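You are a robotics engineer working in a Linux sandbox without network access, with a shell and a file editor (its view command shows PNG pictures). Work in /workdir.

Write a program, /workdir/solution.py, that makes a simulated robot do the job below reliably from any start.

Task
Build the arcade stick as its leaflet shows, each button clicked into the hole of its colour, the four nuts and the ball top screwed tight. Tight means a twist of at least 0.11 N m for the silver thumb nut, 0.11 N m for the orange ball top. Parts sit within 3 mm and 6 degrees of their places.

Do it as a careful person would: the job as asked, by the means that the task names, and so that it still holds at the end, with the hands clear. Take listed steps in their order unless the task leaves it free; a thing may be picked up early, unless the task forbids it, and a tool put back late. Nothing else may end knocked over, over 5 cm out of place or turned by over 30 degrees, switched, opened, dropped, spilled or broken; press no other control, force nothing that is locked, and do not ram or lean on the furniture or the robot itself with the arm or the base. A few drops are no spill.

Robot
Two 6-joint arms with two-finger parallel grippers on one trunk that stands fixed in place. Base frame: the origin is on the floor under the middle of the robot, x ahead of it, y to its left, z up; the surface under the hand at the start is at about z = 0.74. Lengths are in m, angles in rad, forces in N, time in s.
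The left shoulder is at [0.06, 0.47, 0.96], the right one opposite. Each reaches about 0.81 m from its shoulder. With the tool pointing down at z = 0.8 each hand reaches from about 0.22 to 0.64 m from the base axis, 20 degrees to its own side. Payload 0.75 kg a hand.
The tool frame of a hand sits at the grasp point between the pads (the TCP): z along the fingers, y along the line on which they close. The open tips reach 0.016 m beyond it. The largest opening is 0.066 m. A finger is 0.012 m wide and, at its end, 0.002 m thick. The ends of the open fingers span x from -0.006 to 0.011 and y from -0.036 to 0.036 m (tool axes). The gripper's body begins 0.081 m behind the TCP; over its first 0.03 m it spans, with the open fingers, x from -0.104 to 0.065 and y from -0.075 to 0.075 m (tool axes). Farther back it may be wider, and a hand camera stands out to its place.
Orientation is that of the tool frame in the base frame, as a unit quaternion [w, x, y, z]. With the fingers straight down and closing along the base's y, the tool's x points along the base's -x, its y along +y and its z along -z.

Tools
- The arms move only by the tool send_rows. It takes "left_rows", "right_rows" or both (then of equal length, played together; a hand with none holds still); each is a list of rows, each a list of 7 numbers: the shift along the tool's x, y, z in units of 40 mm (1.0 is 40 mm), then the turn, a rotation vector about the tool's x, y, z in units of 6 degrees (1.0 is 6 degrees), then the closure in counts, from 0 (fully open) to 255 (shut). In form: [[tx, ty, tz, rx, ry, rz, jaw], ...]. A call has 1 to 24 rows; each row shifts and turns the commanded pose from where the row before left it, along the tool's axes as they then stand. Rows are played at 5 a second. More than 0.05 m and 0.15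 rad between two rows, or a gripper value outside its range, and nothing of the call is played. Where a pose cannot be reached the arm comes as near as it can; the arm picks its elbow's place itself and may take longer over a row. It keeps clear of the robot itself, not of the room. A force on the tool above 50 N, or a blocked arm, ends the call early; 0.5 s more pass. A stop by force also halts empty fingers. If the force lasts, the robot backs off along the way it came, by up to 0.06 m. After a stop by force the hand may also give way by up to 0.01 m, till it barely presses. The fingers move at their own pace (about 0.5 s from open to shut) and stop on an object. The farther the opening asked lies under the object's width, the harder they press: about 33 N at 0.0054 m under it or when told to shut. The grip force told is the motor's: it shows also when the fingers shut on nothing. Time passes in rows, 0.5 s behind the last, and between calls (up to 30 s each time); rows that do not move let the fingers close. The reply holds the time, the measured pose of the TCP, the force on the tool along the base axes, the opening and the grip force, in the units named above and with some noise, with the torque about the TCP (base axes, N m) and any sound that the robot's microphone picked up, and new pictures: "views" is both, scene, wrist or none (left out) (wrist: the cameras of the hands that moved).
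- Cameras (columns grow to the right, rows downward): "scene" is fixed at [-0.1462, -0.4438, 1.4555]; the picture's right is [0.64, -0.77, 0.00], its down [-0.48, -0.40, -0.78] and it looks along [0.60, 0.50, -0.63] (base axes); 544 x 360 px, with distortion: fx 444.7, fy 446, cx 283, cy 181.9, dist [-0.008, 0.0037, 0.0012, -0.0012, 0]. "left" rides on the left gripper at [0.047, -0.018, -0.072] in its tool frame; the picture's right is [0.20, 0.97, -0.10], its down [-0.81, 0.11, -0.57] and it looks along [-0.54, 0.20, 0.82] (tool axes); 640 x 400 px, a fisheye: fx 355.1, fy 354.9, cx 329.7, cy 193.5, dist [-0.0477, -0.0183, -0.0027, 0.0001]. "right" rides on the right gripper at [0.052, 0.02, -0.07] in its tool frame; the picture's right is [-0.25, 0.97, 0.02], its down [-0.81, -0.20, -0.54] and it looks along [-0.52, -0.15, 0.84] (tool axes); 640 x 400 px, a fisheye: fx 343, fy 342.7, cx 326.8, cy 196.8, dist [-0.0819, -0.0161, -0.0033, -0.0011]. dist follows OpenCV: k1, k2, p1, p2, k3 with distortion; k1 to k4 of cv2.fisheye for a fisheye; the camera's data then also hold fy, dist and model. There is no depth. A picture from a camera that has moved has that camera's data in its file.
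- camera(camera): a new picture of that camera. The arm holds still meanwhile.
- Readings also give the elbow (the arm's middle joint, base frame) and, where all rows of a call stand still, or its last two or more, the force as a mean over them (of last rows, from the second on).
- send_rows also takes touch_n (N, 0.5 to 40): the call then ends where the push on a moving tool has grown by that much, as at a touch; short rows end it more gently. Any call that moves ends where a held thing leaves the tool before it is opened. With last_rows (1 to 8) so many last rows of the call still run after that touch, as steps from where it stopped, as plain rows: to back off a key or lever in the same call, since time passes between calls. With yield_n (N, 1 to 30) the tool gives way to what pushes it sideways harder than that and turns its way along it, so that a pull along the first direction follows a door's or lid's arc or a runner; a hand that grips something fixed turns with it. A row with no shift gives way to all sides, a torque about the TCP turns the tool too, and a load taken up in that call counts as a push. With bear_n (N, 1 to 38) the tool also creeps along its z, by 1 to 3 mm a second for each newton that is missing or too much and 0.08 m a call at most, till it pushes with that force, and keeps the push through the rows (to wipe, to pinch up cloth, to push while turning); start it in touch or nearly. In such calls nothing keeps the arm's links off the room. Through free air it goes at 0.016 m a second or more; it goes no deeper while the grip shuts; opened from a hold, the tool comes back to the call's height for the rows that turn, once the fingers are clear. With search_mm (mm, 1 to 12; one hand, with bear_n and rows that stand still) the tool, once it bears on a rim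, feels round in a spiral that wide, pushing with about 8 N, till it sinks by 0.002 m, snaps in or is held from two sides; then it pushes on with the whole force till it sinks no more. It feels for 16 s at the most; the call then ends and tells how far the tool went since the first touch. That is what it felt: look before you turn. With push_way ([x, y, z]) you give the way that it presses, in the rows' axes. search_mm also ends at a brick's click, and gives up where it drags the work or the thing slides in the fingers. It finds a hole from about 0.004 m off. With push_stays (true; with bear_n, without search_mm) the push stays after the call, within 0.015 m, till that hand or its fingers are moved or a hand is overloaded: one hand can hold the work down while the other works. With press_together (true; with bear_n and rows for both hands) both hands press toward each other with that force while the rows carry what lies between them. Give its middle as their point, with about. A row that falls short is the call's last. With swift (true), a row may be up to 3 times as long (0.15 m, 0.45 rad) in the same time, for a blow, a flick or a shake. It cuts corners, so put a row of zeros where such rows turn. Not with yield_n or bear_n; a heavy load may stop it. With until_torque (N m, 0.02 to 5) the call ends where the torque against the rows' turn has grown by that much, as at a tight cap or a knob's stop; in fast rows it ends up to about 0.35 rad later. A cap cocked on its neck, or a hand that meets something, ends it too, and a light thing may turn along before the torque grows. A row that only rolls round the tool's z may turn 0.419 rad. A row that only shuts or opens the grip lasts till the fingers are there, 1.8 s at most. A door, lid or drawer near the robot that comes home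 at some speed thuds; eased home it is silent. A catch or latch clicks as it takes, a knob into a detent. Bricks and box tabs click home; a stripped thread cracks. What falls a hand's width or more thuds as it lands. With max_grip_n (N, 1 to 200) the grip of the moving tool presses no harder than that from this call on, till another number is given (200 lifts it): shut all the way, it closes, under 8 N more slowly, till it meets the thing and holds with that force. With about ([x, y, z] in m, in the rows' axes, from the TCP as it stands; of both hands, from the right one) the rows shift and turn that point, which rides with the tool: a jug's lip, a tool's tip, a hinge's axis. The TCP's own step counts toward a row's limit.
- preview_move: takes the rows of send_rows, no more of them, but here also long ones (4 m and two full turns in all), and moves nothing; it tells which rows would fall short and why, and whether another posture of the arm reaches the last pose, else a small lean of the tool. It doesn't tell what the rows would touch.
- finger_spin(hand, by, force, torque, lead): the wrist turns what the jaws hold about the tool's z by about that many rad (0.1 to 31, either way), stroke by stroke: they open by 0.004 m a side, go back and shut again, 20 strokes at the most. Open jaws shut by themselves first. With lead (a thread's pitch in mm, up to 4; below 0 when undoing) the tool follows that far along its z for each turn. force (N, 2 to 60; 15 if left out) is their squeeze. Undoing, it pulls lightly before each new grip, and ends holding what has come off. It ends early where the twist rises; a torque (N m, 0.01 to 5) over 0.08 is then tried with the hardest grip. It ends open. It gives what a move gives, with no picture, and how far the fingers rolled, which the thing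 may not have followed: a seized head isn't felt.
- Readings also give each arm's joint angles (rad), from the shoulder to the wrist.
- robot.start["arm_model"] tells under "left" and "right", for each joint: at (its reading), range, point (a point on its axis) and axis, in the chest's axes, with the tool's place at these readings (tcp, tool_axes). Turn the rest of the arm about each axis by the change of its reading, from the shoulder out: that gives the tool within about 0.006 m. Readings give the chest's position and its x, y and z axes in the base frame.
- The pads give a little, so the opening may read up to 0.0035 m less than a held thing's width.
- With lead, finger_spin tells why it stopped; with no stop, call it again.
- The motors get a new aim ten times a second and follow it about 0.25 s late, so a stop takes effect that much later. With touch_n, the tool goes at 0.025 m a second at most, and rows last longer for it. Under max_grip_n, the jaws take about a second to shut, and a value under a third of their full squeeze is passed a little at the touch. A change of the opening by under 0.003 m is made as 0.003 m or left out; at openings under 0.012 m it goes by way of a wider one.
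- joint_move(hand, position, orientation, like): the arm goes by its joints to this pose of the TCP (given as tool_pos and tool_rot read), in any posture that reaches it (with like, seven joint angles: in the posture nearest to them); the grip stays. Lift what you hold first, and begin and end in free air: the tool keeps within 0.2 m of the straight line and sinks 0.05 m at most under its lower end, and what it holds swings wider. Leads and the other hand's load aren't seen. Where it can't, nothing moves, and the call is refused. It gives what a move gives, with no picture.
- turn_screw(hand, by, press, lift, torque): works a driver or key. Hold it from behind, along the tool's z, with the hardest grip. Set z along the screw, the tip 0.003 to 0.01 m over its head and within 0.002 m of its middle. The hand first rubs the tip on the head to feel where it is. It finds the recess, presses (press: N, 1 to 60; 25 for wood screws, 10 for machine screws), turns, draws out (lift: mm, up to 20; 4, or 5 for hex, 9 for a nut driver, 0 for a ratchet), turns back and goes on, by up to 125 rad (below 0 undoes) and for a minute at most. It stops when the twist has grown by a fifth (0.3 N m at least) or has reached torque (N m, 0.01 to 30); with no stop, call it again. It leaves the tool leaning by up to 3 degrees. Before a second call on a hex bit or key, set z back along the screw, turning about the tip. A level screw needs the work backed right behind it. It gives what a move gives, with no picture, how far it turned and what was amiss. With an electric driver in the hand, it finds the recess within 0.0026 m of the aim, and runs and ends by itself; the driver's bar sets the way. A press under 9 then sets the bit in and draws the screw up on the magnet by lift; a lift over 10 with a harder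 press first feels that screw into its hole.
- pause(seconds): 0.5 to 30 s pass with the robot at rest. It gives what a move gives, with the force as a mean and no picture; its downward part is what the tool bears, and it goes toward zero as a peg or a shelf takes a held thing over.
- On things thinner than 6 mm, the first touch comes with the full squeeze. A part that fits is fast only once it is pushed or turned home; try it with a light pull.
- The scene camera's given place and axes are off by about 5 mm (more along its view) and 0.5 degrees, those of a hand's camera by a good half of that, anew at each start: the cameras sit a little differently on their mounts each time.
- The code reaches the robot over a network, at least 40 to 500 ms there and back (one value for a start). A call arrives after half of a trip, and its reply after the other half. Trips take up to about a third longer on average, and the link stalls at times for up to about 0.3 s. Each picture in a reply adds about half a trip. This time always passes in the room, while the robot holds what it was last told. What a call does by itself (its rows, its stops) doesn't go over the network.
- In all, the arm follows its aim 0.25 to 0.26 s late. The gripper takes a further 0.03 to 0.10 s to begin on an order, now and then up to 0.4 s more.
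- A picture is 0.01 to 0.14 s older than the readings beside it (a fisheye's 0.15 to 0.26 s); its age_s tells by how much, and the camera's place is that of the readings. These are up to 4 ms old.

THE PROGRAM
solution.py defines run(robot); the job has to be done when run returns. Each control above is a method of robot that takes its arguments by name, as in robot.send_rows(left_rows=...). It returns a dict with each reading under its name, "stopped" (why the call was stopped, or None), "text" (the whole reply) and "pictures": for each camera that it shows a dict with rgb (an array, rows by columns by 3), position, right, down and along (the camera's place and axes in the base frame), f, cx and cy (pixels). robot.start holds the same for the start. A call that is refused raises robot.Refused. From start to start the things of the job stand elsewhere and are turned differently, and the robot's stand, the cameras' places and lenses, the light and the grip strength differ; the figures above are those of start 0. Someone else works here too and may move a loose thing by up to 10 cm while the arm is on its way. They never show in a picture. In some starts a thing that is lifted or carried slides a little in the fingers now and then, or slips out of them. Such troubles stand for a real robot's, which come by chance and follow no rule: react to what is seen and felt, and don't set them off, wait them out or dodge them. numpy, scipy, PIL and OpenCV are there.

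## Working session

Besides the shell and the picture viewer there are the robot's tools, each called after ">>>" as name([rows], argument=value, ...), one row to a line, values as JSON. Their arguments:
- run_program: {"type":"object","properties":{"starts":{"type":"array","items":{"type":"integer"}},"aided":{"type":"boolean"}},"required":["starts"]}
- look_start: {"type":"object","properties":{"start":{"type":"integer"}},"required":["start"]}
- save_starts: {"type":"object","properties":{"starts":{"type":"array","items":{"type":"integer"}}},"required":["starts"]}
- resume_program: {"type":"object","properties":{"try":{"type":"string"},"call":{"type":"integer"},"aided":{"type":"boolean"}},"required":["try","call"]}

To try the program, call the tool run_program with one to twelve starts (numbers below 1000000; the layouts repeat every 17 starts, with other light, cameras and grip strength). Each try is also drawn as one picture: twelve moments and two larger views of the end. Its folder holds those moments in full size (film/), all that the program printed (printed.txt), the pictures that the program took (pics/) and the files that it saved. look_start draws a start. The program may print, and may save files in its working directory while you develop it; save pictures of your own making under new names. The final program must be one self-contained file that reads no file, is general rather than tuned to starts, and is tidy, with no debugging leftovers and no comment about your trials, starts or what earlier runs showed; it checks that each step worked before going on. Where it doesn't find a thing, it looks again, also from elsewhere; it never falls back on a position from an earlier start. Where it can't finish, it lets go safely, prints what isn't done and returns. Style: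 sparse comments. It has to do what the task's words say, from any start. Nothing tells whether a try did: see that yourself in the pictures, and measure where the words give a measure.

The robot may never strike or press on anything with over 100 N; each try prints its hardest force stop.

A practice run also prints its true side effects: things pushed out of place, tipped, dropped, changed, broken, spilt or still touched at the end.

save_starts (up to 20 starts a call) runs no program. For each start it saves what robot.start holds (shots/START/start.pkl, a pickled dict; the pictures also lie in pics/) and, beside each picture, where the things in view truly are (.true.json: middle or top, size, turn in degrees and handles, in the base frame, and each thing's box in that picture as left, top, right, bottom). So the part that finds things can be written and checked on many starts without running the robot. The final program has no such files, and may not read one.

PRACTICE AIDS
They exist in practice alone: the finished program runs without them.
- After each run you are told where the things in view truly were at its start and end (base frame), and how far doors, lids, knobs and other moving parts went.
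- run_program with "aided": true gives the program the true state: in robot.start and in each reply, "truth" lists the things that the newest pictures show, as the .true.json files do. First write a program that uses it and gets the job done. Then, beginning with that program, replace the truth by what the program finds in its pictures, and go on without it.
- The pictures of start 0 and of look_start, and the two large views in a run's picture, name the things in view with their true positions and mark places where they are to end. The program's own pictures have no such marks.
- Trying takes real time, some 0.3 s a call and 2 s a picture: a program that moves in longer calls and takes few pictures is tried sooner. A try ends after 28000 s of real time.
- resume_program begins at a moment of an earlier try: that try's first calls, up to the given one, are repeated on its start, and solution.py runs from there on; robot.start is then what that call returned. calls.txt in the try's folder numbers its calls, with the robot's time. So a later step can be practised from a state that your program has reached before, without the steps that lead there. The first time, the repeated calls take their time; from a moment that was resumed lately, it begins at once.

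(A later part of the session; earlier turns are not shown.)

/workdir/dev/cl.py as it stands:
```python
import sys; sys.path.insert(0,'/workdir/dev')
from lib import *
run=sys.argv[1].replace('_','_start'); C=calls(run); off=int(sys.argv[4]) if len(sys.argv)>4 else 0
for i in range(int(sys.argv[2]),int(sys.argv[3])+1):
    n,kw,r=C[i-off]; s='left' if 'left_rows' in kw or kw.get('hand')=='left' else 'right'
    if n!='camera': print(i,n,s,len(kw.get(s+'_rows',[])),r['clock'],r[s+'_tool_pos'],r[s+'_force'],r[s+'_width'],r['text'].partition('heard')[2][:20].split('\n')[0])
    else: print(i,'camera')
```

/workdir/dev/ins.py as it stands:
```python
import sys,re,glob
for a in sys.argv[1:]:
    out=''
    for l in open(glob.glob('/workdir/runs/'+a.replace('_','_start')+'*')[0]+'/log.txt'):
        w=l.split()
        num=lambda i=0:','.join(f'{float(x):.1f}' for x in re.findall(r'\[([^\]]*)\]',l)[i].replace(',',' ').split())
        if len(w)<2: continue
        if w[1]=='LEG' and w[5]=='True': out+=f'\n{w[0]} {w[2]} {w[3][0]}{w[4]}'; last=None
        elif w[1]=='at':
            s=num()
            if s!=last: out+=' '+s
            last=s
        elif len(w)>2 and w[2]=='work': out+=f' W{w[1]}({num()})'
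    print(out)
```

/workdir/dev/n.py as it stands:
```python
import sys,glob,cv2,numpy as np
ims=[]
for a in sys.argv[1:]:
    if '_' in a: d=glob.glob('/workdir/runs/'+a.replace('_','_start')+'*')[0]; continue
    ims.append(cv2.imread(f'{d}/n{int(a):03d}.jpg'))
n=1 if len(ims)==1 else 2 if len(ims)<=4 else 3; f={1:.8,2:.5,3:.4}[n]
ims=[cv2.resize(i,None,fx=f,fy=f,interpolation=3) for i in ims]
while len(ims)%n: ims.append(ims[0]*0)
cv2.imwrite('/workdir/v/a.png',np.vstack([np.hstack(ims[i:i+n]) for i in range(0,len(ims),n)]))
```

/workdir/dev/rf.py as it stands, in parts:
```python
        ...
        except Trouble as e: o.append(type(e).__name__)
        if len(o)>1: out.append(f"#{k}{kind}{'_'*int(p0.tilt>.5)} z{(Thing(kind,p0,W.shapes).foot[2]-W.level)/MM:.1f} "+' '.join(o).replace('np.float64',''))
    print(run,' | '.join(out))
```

```bash
cd /workdir && python3 dev/n.py 038_122 26 37 38 39; fm(){ sed 's/np.float64//g; s/  */ /g; s/\[ /[/g; s/ \]/]/g; s/\(\.[0-9][0-9]\)[0-9]*/\1/g' | grep -v ">> \|CHECKP\| rej \|review" | cut -c1-125; }; for r in 133 124; do tail -9 runs/038_start$r/log.txt | fm; done; python3 dev/ins.py 038_122 038_133 038_124 | grep "nut\|ball\|sleeve\|washer" | cut -c1-220; OMP_NUM_THREADS=1 python3 dev/cl.py 038_122 443 452
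```

```text
942@1840 swing 28.27 5.65 [0.84 -0.62 -3.22] 9.3 0.18 [-0.58 -0.42]
943@1845 back [0.07 -0.74 -3.18]
945@1851 swing 33.92 5.02 [-0.53 0.21 -0.8] 8.9 0.23 [-0.23 0.29]
946@1855 back [-0.11 0.76 -1.28]
948@1858 swing 38.95 0.4 [0.18 0.03 -0.1] 20.2 0.22 [-0.49 -0.13]
949@1859 swing 38.95 0.8 [0.55 -0.22 0.] 17.3 0.29 [-0.49 -0.13]
950@1860 swing 38.95 1.2 [0.82 -0.34 0.] 17.5 0.41 [-0.49 -0.13]
953@1863 #103 work panel 0.91/0.15 [-0.99 1.17 0.07] [0. 0. 0.1]
955@1870 END [] 4087
830@1654 swing 28.27 5.65 [0.73 -0.38 0.39] 9.3 0.1 [1.12 -0.01]
831@1658 back [-1.09 0.41 0.5]
833@1664 swing 33.92 5.02 [-0.82 -0.22 1.22] 9.5 0.22 [0.94 0.14]
834@1668 back [-1.87 -1.03 0.5]
836@1671 swing 38.95 0.4 [0.99 -0. -0.1] 19.9 0.25 [1.45 0.91]
837@1672 swing 38.95 0.8 [0.63 0.07 -0.01] 19.1 0.31 [1.45 0.91]
838@1673 swing 38.95 0.9 [-0.08 0.06 0.31] 18.5 0.25 [1.45 0.91]
841@1677 #102 work panel 0.92/0.13 [-1.48 -1.27 -0.3] [0. 0.1 0.]
843@1684 END [] 3855
167@316 nut l32 W#24(0.0,-0.4,0.4) 0.4,0.7,3.8 1.4,0.4,-0.9 -1.2,0.8,-5.5 -1.1,0.8,-5.5 W#25(2.2,-0.1,0.2)
286@556 nut l8
289@563 nut l8 W#30(0.6,-0.2,-0.3) -1.0,0.0,0.0 0.2,-0.2,-0.3 -0.2,0.4,-3.3 -0.1,0.6,-5.7 W#31(0.6,-0.5,-0.4)
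366@737 nut l8 W#35(-0.1,-0.1,0.4) -0.1,0.0,3.5 0.4,-0.3,-0.9 -1.0,1.1,-5.8 -1.1,1.2,-5.7 W#36(1.6,-1.4,0.4)
430@868 nut l-56 W#40(0.2,-1.1,0.0) -0.9,-0.2,3.2 -1.8,0.5,-3.3 -0.7,0.1,-3.3
515@1040 nut l46 W#47(-0.1,0.0,0.3) -0.3,-1.0,4.4 -0.8,1.3,-2.6 -0.7,0.8,-5.8 W#48(0.7,-0.7,-0.2)
857@1676 sleeve l0 W#100(-0.1,-0.2,-0.3) 0.9,-3.1,10.5 1.2,-3.3,10.4 -1.5,-1.3,10.4 0.7,-2.8,10.5 1.0,-3.0,10.3 -0.0,-1.5,10.3 W#102(0.4,0.1,-0.0) 0.5,0.7,3.3 1.2,0.3,1.4 -2.7,1.3,-8.2 0.7,-0.4,-14.3 W#103(0.0,-0.5,-0.0)
888@1732 washer l0 W#107(-0.1,0.5,0.0) -1.1,1.9,2.2 0.5,-0.1,1.1 -0.3,-1.1,0.9 0.5,1.6,2.5 1.7,0.5,0.9 -2.2,-0.2,-5.3 0.0,-0.2,-19.7 W#108(0.1,-0.1,-0.1)
912@1775 ball l0 W#113(0.1,-0.2,0.2) -0.3,0.0,3.7 -0.3,0.4,0.1 -1.7,1.2,-4.1 -1.5,1.2,-4.1
181@342 nut l32 W#27(0.2,0.1,0.1) -1.0,1.6,1.4 -0.7,-0.1,-2.8 -0.0,-0.0,-4.8 W#28(3.9,2.6,-0.1)
325@615 nut l8 W#32(1.2,0.5,-0.4) -0.8,-0.0,2.1 0.3,-0.1,1.0 -2.9,3.0,-0.6 -0.1,-1.3,4.9 0.1,-0.6,-2.0 0.1,-0.3,-4.6 W#33(0.2,0.5,0.3)
443@861 nut l0 W#37(-0.2,-0.1,-0.1) 0.6,0.0,4.9 2.4,-1.6,3.7 -0.7,0.7,3.9 -0.1,0.8,3.8 1.2,-0.7,3.9 2.5,-0.9,3.7 W#39(-0.1,-0.2,0.0) 0.1,0.7,3.4 0.0,-0.0,-2.0 0.2,-0.3,-4.0 W#40(1.6,-1.1,-0.2)
531@1026 nut l8 W#44(0.7,0.7,-0.4) -0.4,-0.2,3.1 0.5,0.0,-0.8 -0.1,-0.5,-1.9 0.3,-0.9,-4.3 W#45(0.2,1.7,0.4)
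853@1664 sleeve l0 W#91(-0.4,-0.1,-0.1) -0.4,-0.5,4.0 -0.3,-0.1,-3.0 -1.0,0.3,-17.1 W#92(0.3,0.1,0.0)
872@1690 washer l0 W#96(-0.1,0.1,-0.1) -0.5,0.6,2.6 -0.2,-0.5,-2.8 -0.5,0.1,-21.0 W#97(0.0,0.1,0.0)
891@1721 ball l0 W#102(0.2,-0.2,0.2) -0.3,-0.1,3.2 -0.7,0.5,-3.3 -0.4,-0.4,-4.4 W#103(-1.0,1.2,0.1)
121@226 nut l32 W#23(-0.2,0.3,0.1) -2.0,2.1,-0.6 1.9,0.5,-0.6 -1.1,0.1,-4.1 -0.5,0.2,-5.5 W#24(-0.3,-0.5,-0.0)
244@480 nut l8 W#28(-0.9,0.9,-0.6) -0.2,-1.1,4.2 0.1,-1.2,-1.1 0.7,1.0,-5.8 0.6,1.0,-5.8 W#29(-0.2,-1.1,0.8)
310@621 nut l0 W#33(-0.0,0.5,0.1) 0.2,-0.9,3.8 -0.8,0.4,0.3 -0.1,0.8,-0.3 -0.2,-0.2,4.6 -0.2,-0.9,0.2 -0.1,1.6,-4.6 -0.1,1.5,-4.7 W#34(-0.5,-0.9,-0.4)
385@774 nut l0 W#38(-0.1,-0.1,-0.3) -0.4,-0.2,4.4 0.2,-0.4,-1.1 0.4,1.3,-4.4 0.8,0.8,-5.0 W#39(-0.6,-0.3,0.5)
741@1465 sleeve l8 W#90(-0.3,-0.2,-0.4) 1.1,-2.4,9.7 2.5,-3.4,9.3 0.6,-1.9,9.3 0.6,-0.7,4.9 0.6,0.2,-1.6 0.1,0.2,-3.7 0.4,1.0,-14.4 W#91(0.3,0.1,-0.4)
767@1509 washer l0 W#95(-0.0,-0.2,0.2) 0.2,0.6,3.3 -0.3,0.8,-1.3 -1.8,0.9,-6.5 -1.6,1.6,-22.1 W#96(0.0,0.1,-0.1)
787@1546 ball l0 W#101(0.2,0.3,0.2) -0.1,-1.3,5.9 0.9,-1.4,0.4 -0.3,1.3,-4.0 0.3,1.0,-4.1 W#102(-1.5,-1.3,-0.3)
443 send_rows left 6 893.9 [0.4635, 0.2401, 0.8189] [-0.1, 0.5, 3.5] 0.0161 
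444 send_rows left 3 895.1 [0.4618, 0.2409, 0.8072] [-1.1, 2.7, 2.2] 0.0161 
445 send_rows left 4 896.5 [0.4609, 0.2416, 0.8009] [-2.3, 2.8, 3.0] 0.0161 
446 send_rows left 3 897.7 [0.462, 0.2412, 0.8008] [-3.9, 4.5, 9.0] 0.0161 
447 send_rows left 5 899.5 [0.4623, 0.24, 0.8329] [4.4, -4.8, -5.7] 0.0248 
448 send_rows left 24 905.1 [0.4633, 0.2383, 0.8328] [-0.4, -0.2, -3.7] 0.0318 
449 send_rows left 24 910.5 [0.4702, 0.2372, 0.8368] [-1.6, -0.1, -2.9] 0.0318 
450 send_rows left 11 913.3 [0.4738, 0.2368, 0.817] [1.4, -1.8, 2.8] 0.0318 
451 send_rows left 3 914.5 [0.4737, 0.2372, 0.8096] [0.2, -1.2, 2.1] 0.0318 
452 send_rows left 1 917.5 [0.4724, 0.2398, 0.8069] [-2.6, 1.1, 1.8] 0.0038 
```

View /workdir/v/a.png

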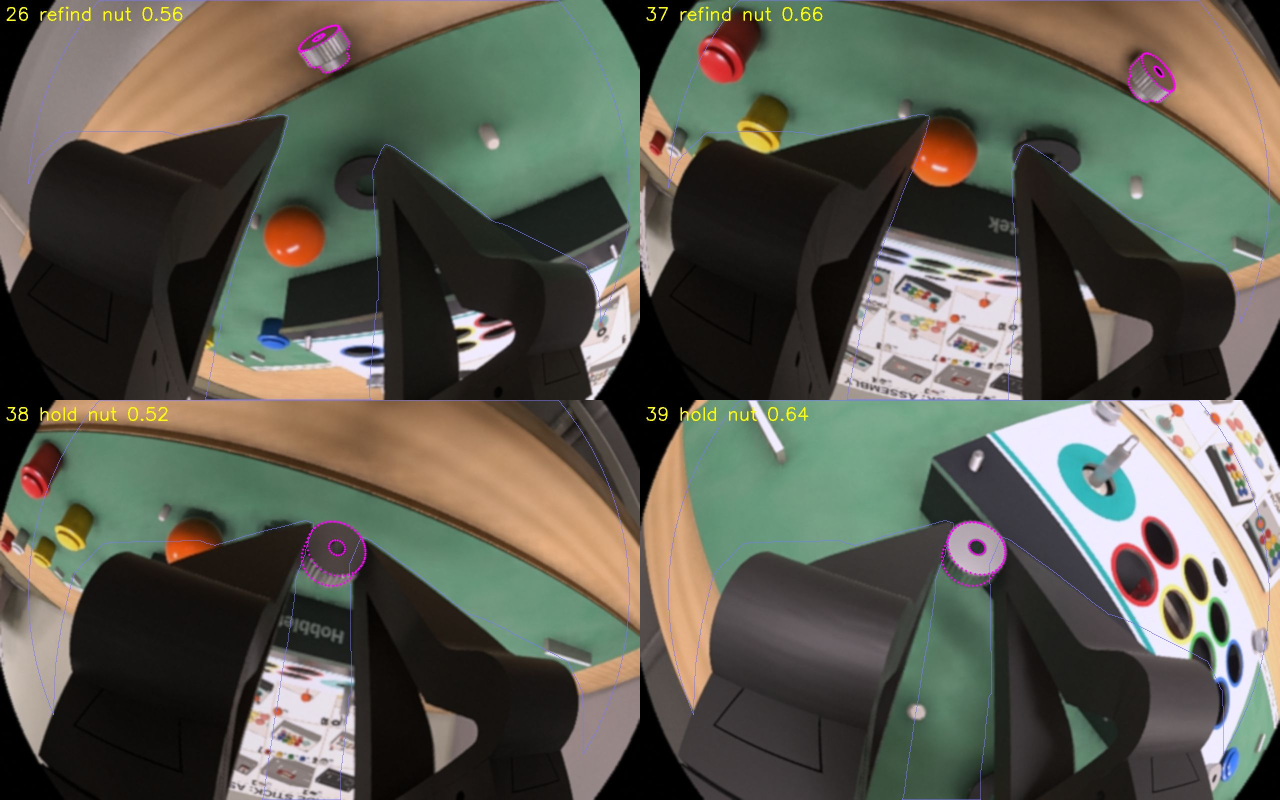

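```bash
cd /workdir && wc -l src/*.py && cat src/k_job.py
```

```text
   97 src/a_base.py
  119 src/b_shapes.py
  165 src/c_view.py
   97 src/d_kin.py
  120 src/e_parts.py
   52 src/f_calib.py
  469 src/g_find.py
  185 src/h_arm.py
  186 src/i_plan.py
  193 src/j_hands.py
  252 src/k_job.py
 1935 total


# For each threaded part: its pitch, its free turns, and the squeeze (N) for running it down and for tightening it.
THREADS = {"nut": (0.8 * MM, 5.8, 11, 200), "ball": (1.0 * MM, 6.2, 10, 19)}
TIGHT, SLIPPING = 0.18, 0.14
PRESSES = (12, 24, 32, 39, 45)


class Step:
    """A part's place on the case, and the heights (mm) above it at which it meets its guide and is let go."""

    def __init__(self, kind, place, level, entry, release):
        self.kind, self.place, self.entry, self.release = kind, vec(*place, level), entry * UP, release * UP
        self.thing, self.done = None, False

    @property
    def placed(self):
        return self.thing is not None and self.thing.seat is not None


def leaflet():
    """The steps stage by stage; within a stage the order is free."""
    top = RIM + PLATE
    buttons = [Step(colour, place, top - 20.3, 20.3, 12) for colour, place in HOLES]
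    return [[Step("board", PINS, PIN_BED, 10, 0)], [Step("lever", SEAT, FLOOR, 10, 0)], [Step("panel", (0, 0), RIM, 13.5, 0)],
            [Step("nut", stud, top, 10.5, 4.5) for stud in STUDS[::-1]], buttons[:8], buttons[8:],
            [Step("sleeve", SEAT, FLOOR + COLLAR_TOP, 34.5, 20)], [Step("washer", SEAT, top, 27.5, 8)],
            [Step("ball", SEAT, FLOOR + SHOULDER, 10, 5)]]


class Job(Hands):
    def __init__(self, robot):
        super().__init__(robot)
        self.stages, self.astray = leaflet(), False

    def build(self):
        for attempt in range(3):
            try:
                if self.world.backdrop is None:
                    self.survey()
            except SETBACKS:
                if attempt == 2:
                    raise
        for stage in self.stages:
            waiting, troubles, upset = [step for step in stage if not step.done], 0, None
            while waiting:
                try:
                    if upset is not None:
                        self.recover(upset.kind)
                    upset = None
                    checkpoint(self)  # DEV
                    self.mount(waiting[0])
                    waiting.pop(0).done = True
                except SETBACKS as trouble:
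                    print(f"Setback: {trouble}")
                    setback(self, trouble)  # DEV
                    troubles, upset = troubles + 1, upset or waiting[0]
                    self.astray |= type(trouble) is not Trouble
                    if troubles > 9 + len(stage):
                        raise
                    if troubles % 3 == 0:
                        waiting.append(waiting.pop(0))

    def mount(self, step):
        if not step.placed:
            step.thing = self.bring(step)
        if step.kind in BUTTONS:
            self.click(step.thing)
        elif step.kind in SCREWED:
            self.screw(step.thing)
        else:
            self.inspect(step.thing)

    def empty_hands(self):
        """Takes back what is still held to where it came from, and lifts the fingers clear."""
        arm = self.busy
        if arm is not None and arm.holding:
            arm.move(arm.drawn_in(arm.tool + 0.04 * UP), pace=0.015)
            self.put_down(arm, arm.origin)
        elif arm is not None:
            if arm.load is not None:
                arm.load.pose, arm.load, self.astray = arm.origin, None, True
            self.let_go(arm)

    def recover(self, kind):
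        self.empty_hands()
        if self.astray:
            kinds = BUTTONS if kind in BUTTONS else (kind,)
            vacant = [step for step in sum(self.stages, []) if step.kind in kinds and not step.placed]
            self.look_around(kind, [Pose(step.place * self.world.size) for step in vacant])
            self.astray = False

    def retire(self):
        for _ in range(3):
            try:
                self.empty_hands()
                return self.engage(None)
            except SETBACKS as trouble:
                print(f"Setback: {trouble}")

    def bring(self, step):
        """Puts a part of the step's kind on its seat, unless one has fallen there."""
        world, seat = self.world, Pose(step.place * self.world.size)
        things = [thing for thing in world.of_kind(step.kind) if thing.seat is None]
        if not things:
            raise Astray(f"no loose {step.kind} was found")
        for thing in things:
            off = (world.case.pose @ seat).inv @ thing.pose
            askew = wrap(off.yaw, 2 * np.pi / SYMMETRY.get(step.kind, 360))
            if norm(off.p[:2]) < 3 * MM and off.p[2] < (step.release[2] + 3) * MM and max(off.tilt, abs(askew)) < 0.1:
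                thing.seat = flat_pose(seat.p, off.yaw - askew)
                return thing
        leg = self.fetch(things, world.case.pose @ seat + step.release * world.size)
        thing, seat = leg.arm.load, Pose(seat.p, world.case.pose.R.T @ leg.end.R)
        leg.arm.fitted = thing
        self.lower(leg.arm, seat, step.entry * world.size, step.release * world.size)
        self.let_go(leg.arm)
        thing.seat, thing.pose = seat, world.case.pose @ seat
        return thing

    def lower(self, arm, seat, entry, release):
        """Lines the load up over its seat by sight and lowers it past the height at which it meets its guide."""
        world, thing, deep = self.world, arm.load, (release - entry)[2] + 3 * MM

        def mouth():
            return world.case.pose @ seat @ arm.hold.inv + entry

        def height():
            log('  at', (arm.tool(FINGERTIP) - mouth()(FINGERTIP)) / MM)  # DEV
            return (arm.tool.p - mouth().p)[2]

        for widths in vec((1.5, 2.5), (2, 3), (2.5, 3.5)) * MM:
            if thing is world.panel:
                self.travel(arm, mouth() + 0.045 * UP)
                self.check_hold(arm, arm.look())
            else:
                view = self.view_work(arm, world.case.pose(seat.p), mouth())
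                self.check_hold(arm, view)
                world.follow_work(view, thing)
            self.travel(arm, mouth() + 0.014 * UP)
            for width in widths:
                arm.reach(mouth() + 4 * MM * UP, 1.2 * MM, 2)
                height()  # DEV
                arm.move(mouth() - MM * UP, pace=0.004, free=False, push=1.5)
                if height() > -2 * MM:
                    arm.rub(mouth(), width)
                if height() < -MM:
                    arm.move(mouth() - entry + release, pace=0.004, free=False, push=2)
                    if height() > deep:
                        arm.rub(mouth(), width)
                    if height() < deep:
                        return
                arm.move(mouth() + 8 * MM * UP, pace=0.01)
        raise Trouble(f"the {thing.name} did not go in")

    def click(self, thing):
        """Presses a button with the shut fingertips, harder and harder, until it is heard to snap in."""
        arm, goal = plan_press(self.world, self.arms, thing, self.busy)
        arm.jaw, arm.fitted = 4 * MM, thing
        self.travel(arm, goal + 0.014 * UP)
        arm.reach(goal + 5 * MM * UP, 2 * MM, 2)
        for force in PRESSES:
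            off = arm.tool(FINGERTIP) - goal(FINGERTIP)
            if not -9 * MM < off[2] < 12 * MM:
                break
            reply = arm.move(goal, pace=0.004, free=False, push=force)
            off = arm.tool(FINGERTIP) - goal(FINGERTIP)
            log('  pressed', force, off / MM, reply[arm.side + '_force'], round((np.pi - goal.tilt) / DEG))  # DEV
            if thing.clicked or max(norm(off[:2]), off[2]) > 5 * MM or norm(reply[arm.side + "_force"]) > 42:
                break
        arm.move(goal + (0.02 + max(off[2], 0)) * UP, pace=0.01)
        if not -9 * MM < off[2] < 5 * MM:
            thing.seat = None
            raise Astray(f"the {thing.name} is not in its hole")
        # A button that has twice borne the hardest press without a sound was home already.
        thing.pressed += abs(off).max() < 5 * MM
        if not thing.clicked and thing.pressed < 2:
            raise Trouble(f"the {thing.name} did not click")

    def screw(self, thing):
        """Runs a part down its thread with a light grip that slips if it seats, then tightens it step by step."""
        world, (pitch, turns, light, firm) = self.world, THREADS[thing.kind]
        arm, grip, yaw, sweep = plan_strokes(world, self.arms, thing)
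        log('STROKES', arm.side, grip.lean / DEG, sweep)  # DEV
        home, length, row, twists = thing.pose.p, turns * 2 * np.pi, 0.2 if grip.lean else 0.42, [0.0] * 3

        def frame(angle):
            rise = pitch * max(length - thing.turned - angle, 0) / (2 * np.pi)
            return flat_pose(world.case.pose(thing.seat.p) + rise * UP, yaw - angle)

        def follow():
            """The case creeps on the mat, but the part is always midway between the pads."""
            across = arm.tool.R[:, 1] * FLAT
            world.put_work(world.face.pose + across * (across @ (arm.tool(grip.pad) - thing.pose.p)))

        def swing(start, end, tool, step, back=0 * UP, **options):
            angles = np.linspace(start, end, int(abs(end - start) / step) + 2)[1:]
            reply = arm.move(*[frame(a) @ tool + back * a / sweep for a in angles], pace=1, swift=True, **options)
            if end: log('  swing', thing.turned, end, (frame(end) @ tool).inv(arm.tool.p) / MM, reply[arm.side + '_finger_force'], reply[arm.side + '_moment'][2], (thing.pose.p - home)[:2] / MM)  # DEV
            return reply[arm.side + "_moment"][2]

        def tight():
            return min(twists[-2:]) > TIGHT or np.mean(twists[-3:]) > SLIPPING and min(twists[-3:]) > SLIPPING / 2

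        arm.jaw = grip.opening
        self.travel(arm, frame(0) @ grip.tool + 8 * MM * UP)
        arm.reach(frame(0) @ grip.tool, 1.5 * MM)
        limit = max(thing.turned, length) + 4 * np.pi
        while True:
            running, angle = thing.turned < length - 0.3, 0.0
            arm.grip(0, max_grip_n=light if running else firm)
            if abs(arm.opening + MM - grip.width) > 4 * MM:
                thing.seat, thing.turned = None, 0.0
                raise Astray(f"the {thing.name} is not on its thread")
            follow()
            held = frame(0).inv @ arm.tool
            if running:
                angle = min(sweep, length - thing.turned)
                arm.drags.append(swing(0, angle, held, row, 0.15 * (home - thing.pose.p) * FLAT, free=False))
            while not running and angle < sweep - 0.1 and not tight():
                start, angle = angle, min(angle + (0.1 if twists[-1] > TIGHT else 0.4), sweep)
                twists.append(swing(start, angle, held, row, free=False) - np.median(arm.drags))
            follow()
            thing.turned += angle
            if tight() or thing.turned > limit:
                break
            swing(angle, 0, grip.tool, max(row, 0.3), jaw=grip.opening)
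            log('  back', (frame(0) @ grip.tool).inv(arm.tool.p) / MM)  # DEV
            if norm(arm.tool.p - (frame(0) @ grip.tool).p) > 3.5 * MM:
                arm.reach(frame(0) @ grip.tool, 2.5 * MM, 2)
        self.let_go(arm)
        if not tight():
            raise Trouble(f"the {thing.name} did not get tight")
        world.follow_work(self.view_work(arm, thing.pose.p, arm.tool))

    def inspect(self, thing):
        world, arm = self.world, self.busy or min(self.arms, key=lambda arm: norm(arm.shoulder - thing.pose.p))
        arm.jaw = WIDEST
        if not world.seated(self.view_work(arm, thing.pose.p, arm.tool), thing):
            thing.seat = None
            raise Astray(f"the {thing.name} does not sit in its place")


def run(robot):
    job = Job(robot)
    try:
        job.build()
    except SETBACKS as trouble:
        print(f"Giving up: {trouble}")
    job.retire()
    undone = [step.kind for step in sum(job.stages, []) if not step.done]
    print("Not done: " + ", ".join(undone) if undone else "The arcade stick is assembled.")
```

```bash
cd /workdir && cat src/j_hands.py
```

```text
# Where each hand looks from: x, y, z, then yaw, lean and roll in degrees.
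LOOKOUTS = {
    "left": ((.28, .4, .99, 0, -10, 0), (.44, .38, .98, 0, 0, 0), (.53, .22, .97, -10, 10, 0), (.43, .1, .96, -10, 0, 0),
             (.27, .12, .98, 0, -10, 0), (.45, .2, .95, 70, 0, 0), (.33, .3, .88, -20, 25, 0),
             (.35, .33, .96, -85, 5, 0), (.52, .2, .93, -80, 10, 15), (.5, .48, .94, -90, 0, 0)),
    "right": ((.28, -.32, .98, 0, -10, 0), (.44, -.33, .98, 0, 0, 0), (.53, -.2, .97, 0, 10, 0),
              (.42, -.06, .96, 10, 0, 0), (.27, -.05, .98, 0, -10, 0), (.4, -.12, .95, -70, 0, 0),
              (.33, -.22, .88, 25, 25, 0), (.33, -.27, .96, 85, 5, 0), (.52, -.06, .93, 80, 15, -15),
              (.53, -.3, .94, 90, 0, 0))}
DETOURS = np.array([(0, 0, 0, 0, 0, 0), (-.02, .04, -.015, 15, 0, 0), (-.01, -.04, -.015, -15, 8, 0)])


def lookout(x, y, z, yaw, lean, roll):
    pose = hand_pose((x, y, z), yaw * DEG, lean * DEG)
    return pose @ Pose(R=turn(-EX * roll * DEG))


class Hands:
    """Looking, fetching and carrying with two arms, one at a time."""

    def __init__(self, robot):
        self.arms = [Arm(robot, side) for side in ("left", "right")]
        self.world, self.busy, self.tours = World(), None, 0

    def rest(self, arm):
        return hand_pose(arm.shoulder + vec(0.28, 0, 0.01), 0)

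    def tour(self, arm):
        """Pictures from all of an arm's lookouts, which lie a little elsewhere each time."""
        poses = [arm.drawn_in(lookout(*(spot + DETOURS[self.tours % len(DETOURS)]))) for spot in LOOKOUTS[arm.side]]
        arm.jaw, views = WIDEST, []
        arm.jump(poses[0])
        for pose in poses:
            if arm.margins(pose).min() > -0.1:
                arm.move(pose, pose)
                views.append(arm.look())
        arm.move(self.rest(arm))
        return views

    def survey(self):
        self.arms[0].jump(self.rest(self.arms[0]))
        views = []
        for arm in self.arms[::-1]:
            own = self.tour(arm)
            arm.find_mount(own)
            for view in own:
                arm.settle(view)
                view.mask_fingers()
            balance(arm, own)
            views += own
        self.tours += 1
        if not self.world.take_stock(views):
            raise Trouble("the case or the panel was not found")
        log('survey', len(self.world.things), self.world.scale, [arm.offsets / DEG for arm in self.arms])  # DEV

    def look_around(self, kind, seats):
        self.engage(None)
        self.world.review([view for arm in self.arms for view in self.tour(arm)], kind, seats)
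        self.tours += 1
        log('looked around', [(t.kind, (t.pose.p / MM).round().tolist(), round(t.pose.tilt / DEG)) for t in self.world.of_kind(kind) if t.seat is None], len(self.world.things))  # DEV

    def engage(self, arm):
        """Sends the other arm to its rest."""
        if self.busy not in (None, arm):
            self.travel(self.busy, self.rest(self.busy))
        self.busy = arm

    def travel(self, arm, goal):
        """Goes to a pose over the things in between, as low as is safe."""
        self.engage(arm)
        room, goal = Room(self.world, arm.load), arm.drawn_in(goal)
        if arm.margins(goal).min() < -0.15:
            raise Trouble(f"the {arm.side} arm cannot bend that way")
        for rise in np.arange(0, 0.16, 0.012):
            height = max(arm.tool.p[2], goal.p[2]) + rise
            over = [arm.drawn_in(pose + UP * (height - pose.p[2])) for pose in (arm.tool, goal)]
            if room.clear(arm, [arm.forward(q + arm.offsets) for q in arm.course(*over, 0.012)], 12 * MM):
                break
        if not arm.in_step:
            arm.move(over[0])
            arm.jump(over[0])
        stairs = [goal + UP * step for step in (0.024, 0.01) if goal.p[2] + step < height - 5 * MM]
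        arm.move(*over, over[1], *stairs, goal)

    def look_at(self, arm, point, marks, like, distance):
        """Looks at a point from where many of the marks show, with the hand turned nearly like the given pose."""
        room, outlook, options = Room(self.world, arm.load), arm.outlook(), []
        yaws = np.r_[like.yaw + np.pi + vec(-80, -40, 0, 40, 80) * DEG, heading(point - arm.shoulder)]
        turns = [like.R] + [hand_pose(point, yaw, lean * DEG).R for yaw in yaws for lean in (-20, -5, 10, 25, 40)]
        for R, farther, aside in itertools.product(turns, (1, 1.25, 1.6), (-0.6, 0, 0.6)):
            pose = arm.gaze(R, point, distance * farther, aside)
            share = np.average(outlook.sample(pose.inv(marks)[None])[1][0], weights=(norm(marks - point) + 0.04) ** -2)
            grazing = max(0.6 - unit(pose(arm.mount.p) - point)[2], 0)
            options.append((0.3 / (share + 0.02) + 5 * grazing + norm(turn_of(R @ like.R.T)) + 8 * norm(pose.p - like.p), pose))
        for _, pose in sorted(options, key=first):
            if np.isfinite(strain(arm, pose)) and room.clear(arm, [pose], 10 * MM):
                self.travel(arm, pose)
                return arm.look()
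        raise Trouble(f"the {arm.side} hand has no free view")

    def view_work(self, arm, point, like):
        face = self.world.face
        return self.look_at(arm, point, face.pose(face.shape.lines[::3, 0]), like, 0.15)

    def pick(self, arm, thing, grip):
        world, shape, arm.jaw = self.world, thing.shape, grip.opening
        world.misses.append(thing.pose @ grip.tool)
        view = self.look_at(arm, (thing.middle + thing.pose(grip.point)) / 2, np.vstack(thing.solids),
                            thing.pose @ grip.tool, 0.12 + shape.height / 2 + shape.radius / 3)
        world.refind(view, thing)
        goal = thing.squared @ grip.tool
        sunk = world.floor_under(thing) - goal(finger_solids(0)[0])[:, 2].min()
        goal += UP * max(sunk, 0)
        self.travel(arm, goal + 7 * MM * UP)
        arm.reach(goal, (1.2 if thing.kind in SCREWED else 1.8) * MM)
        if (arm.tool.p - goal.p)[2] > 4 * MM:
            raise Astray(f"the fingers did not get down to the {thing.name}")
        if sunk > 0:
            arm.move(goal - MM * UP, pace=0.004, free=False, push=2)
        arm.grip(0, max_grip_n=200)
        log('gripped', thing.kind, arm.opening / MM, grip.width / MM, goal.inv(arm.tool.p) / MM)  # DEV
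        if abs(arm.opening + 1.5 * MM - grip.width) > 4 * MM:
            raise Astray(f"the fingers missed the {thing.name}")
        hold = arm.tool.inv @ thing.pose
        hold = hold.turned(turn_onto(hold.axis, unit(hold.axis * (EX + UP))), hold(grip.point))
        arm.move(goal + 0.018 * UP, pace=0.01, free=False)
        log('   rose', (arm.tool.p - goal.p) / MM)  # DEV
        if (arm.tool.p - goal.p)[2] < 4 * MM:
            raise Astray(f"the {thing.name} did not come up")
        arm.load, arm.hold, arm.grasp, arm.origin = thing, hold - EY * hold(grip.point)[1], grip, thing.squared
        arm.move(goal + 0.035 * UP, pace=0.015)
        world.misses.pop()
        self.check_hold(arm, arm.look())

    def check_hold(self, arm, view):
        """Sees how the load sits in the fingers; a slip is believed only where it fits clearly better."""
        thing = arm.load
        thing.pose = view.tool @ arm.hold
        frame = flat_pose(thing.pose(arm.grasp.point), heading(view.tool.R[:, 1]))
        firm = Fit([view], thing.shape, thing.pose, [0.3 * MM, MM, 0.3 * MM, 0.002, 0.002, 0.02], (8, 5, 3, 2), frame)
        slid = max((Fit([view], thing.shape, thing.pose @ flat_pose(0 * UP, twist), [0.5 * MM, 3 * MM, 3 * MM, 0.03, 0.01, 0.05],
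                        (16, 10, 6, 4, 2), frame) for twist in ((0, -0.5, 0.5) if thing.kind == "lever" else (0,))), key=merit)
        fit = slid if slid.support > firm.support + 0.08 else firm
        note('hold', view, thing, fit, firm.support, slid.support)  # DEV
        if fit.support > 0.45:
            thing.pose, arm.hold = fit.pose, view.tool.inv @ fit.pose

    def let_go(self, arm):
        if arm.load is not None:
            arm.load.pose, arm.load = arm.tool @ arm.hold, None
        opening = arm.jaw if arm.jaw > arm.opening - MM else min(arm.opening + 9 * MM, WIDEST)
        arm.move(arm.drawn_in(arm.tool + 0.03 * UP), pace=0.015, jaw=opening)

    def put_down(self, arm, pose):
        thing, goal = arm.load, pose @ arm.grasp.tool
        points = np.vstack(thing.shape.solids)
        goal += UP * (pose(points)[:, 2].min() - (goal @ arm.hold)(points)[:, 2].min())
        self.travel(arm, goal + 0.012 * UP)
        arm.move(goal + 4 * MM * UP, pace=0.01)
        arm.move(goal - 0.5 * MM * UP, pace=0.004, free=False, push=1.5)
        self.let_go(arm)
        thing.pose = pose + (thing.middle - pose(thing.shape.middle)) * FLAT

    def relay(self, arm, spot):
        """Puts the load down on a spot of the mat, after a look whether that is still bare."""
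        solid, goal = spot(arm.load.shape.solids[0]) * FLAT + UP * self.world.level, spot @ arm.grasp.tool
        marks = np.vstack([solid.mean(0) + (solid - solid.mean(0)) * share for share in (0.2, 0.5, 0.75, 1)])
        self.world.misses.append(goal)
        view = self.look_at(arm, marks.mean(0), marks, goal, 0.13 + arm.grasp.point[2])
        self.check_hold(arm, view)
        rgb, free = self.world.clear_view(view).sample(marks[None])
        log('   bare', likeness("mat", rgb)[free].sum() / (free.sum() + 1e-9), free.mean())  # DEV
        if likeness("mat", rgb)[free].sum() < 0.7 * free.sum() - 1:
            raise Astray(f"something lies where the {arm.load.name} was to be put down")
        self.put_down(arm, spot)
        self.world.misses.pop()

    def fetch(self, things, goal):
        """Gets one of these parts into a hand that can bring it to the goal; gives the last leg of the way."""
        for _ in range(4):
            leg, thing = min(((plan_leg(self.world, self.arms, thing, goal), thing) for thing in things),
                             key=lambda plan: plan[0].cost)
            if not np.isfinite(leg.cost):
                raise Astray(f"there is no way to bring the {thing.name} to its place")
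            log('LEG', thing.kind, leg.arm.side, round(leg.grip.lean / DEG), leg.final, leg.start.p / MM, leg.end.p / MM, leg.cost)  # DEV
            thing.pose, things = leg.start, [thing]
            self.pick(leg.arm, thing, leg.grip)
            if leg.final:
                return leg
            self.relay(leg.arm, leg.end)
        raise Trouble(f"the {things[0].name} did not get within reach")
```

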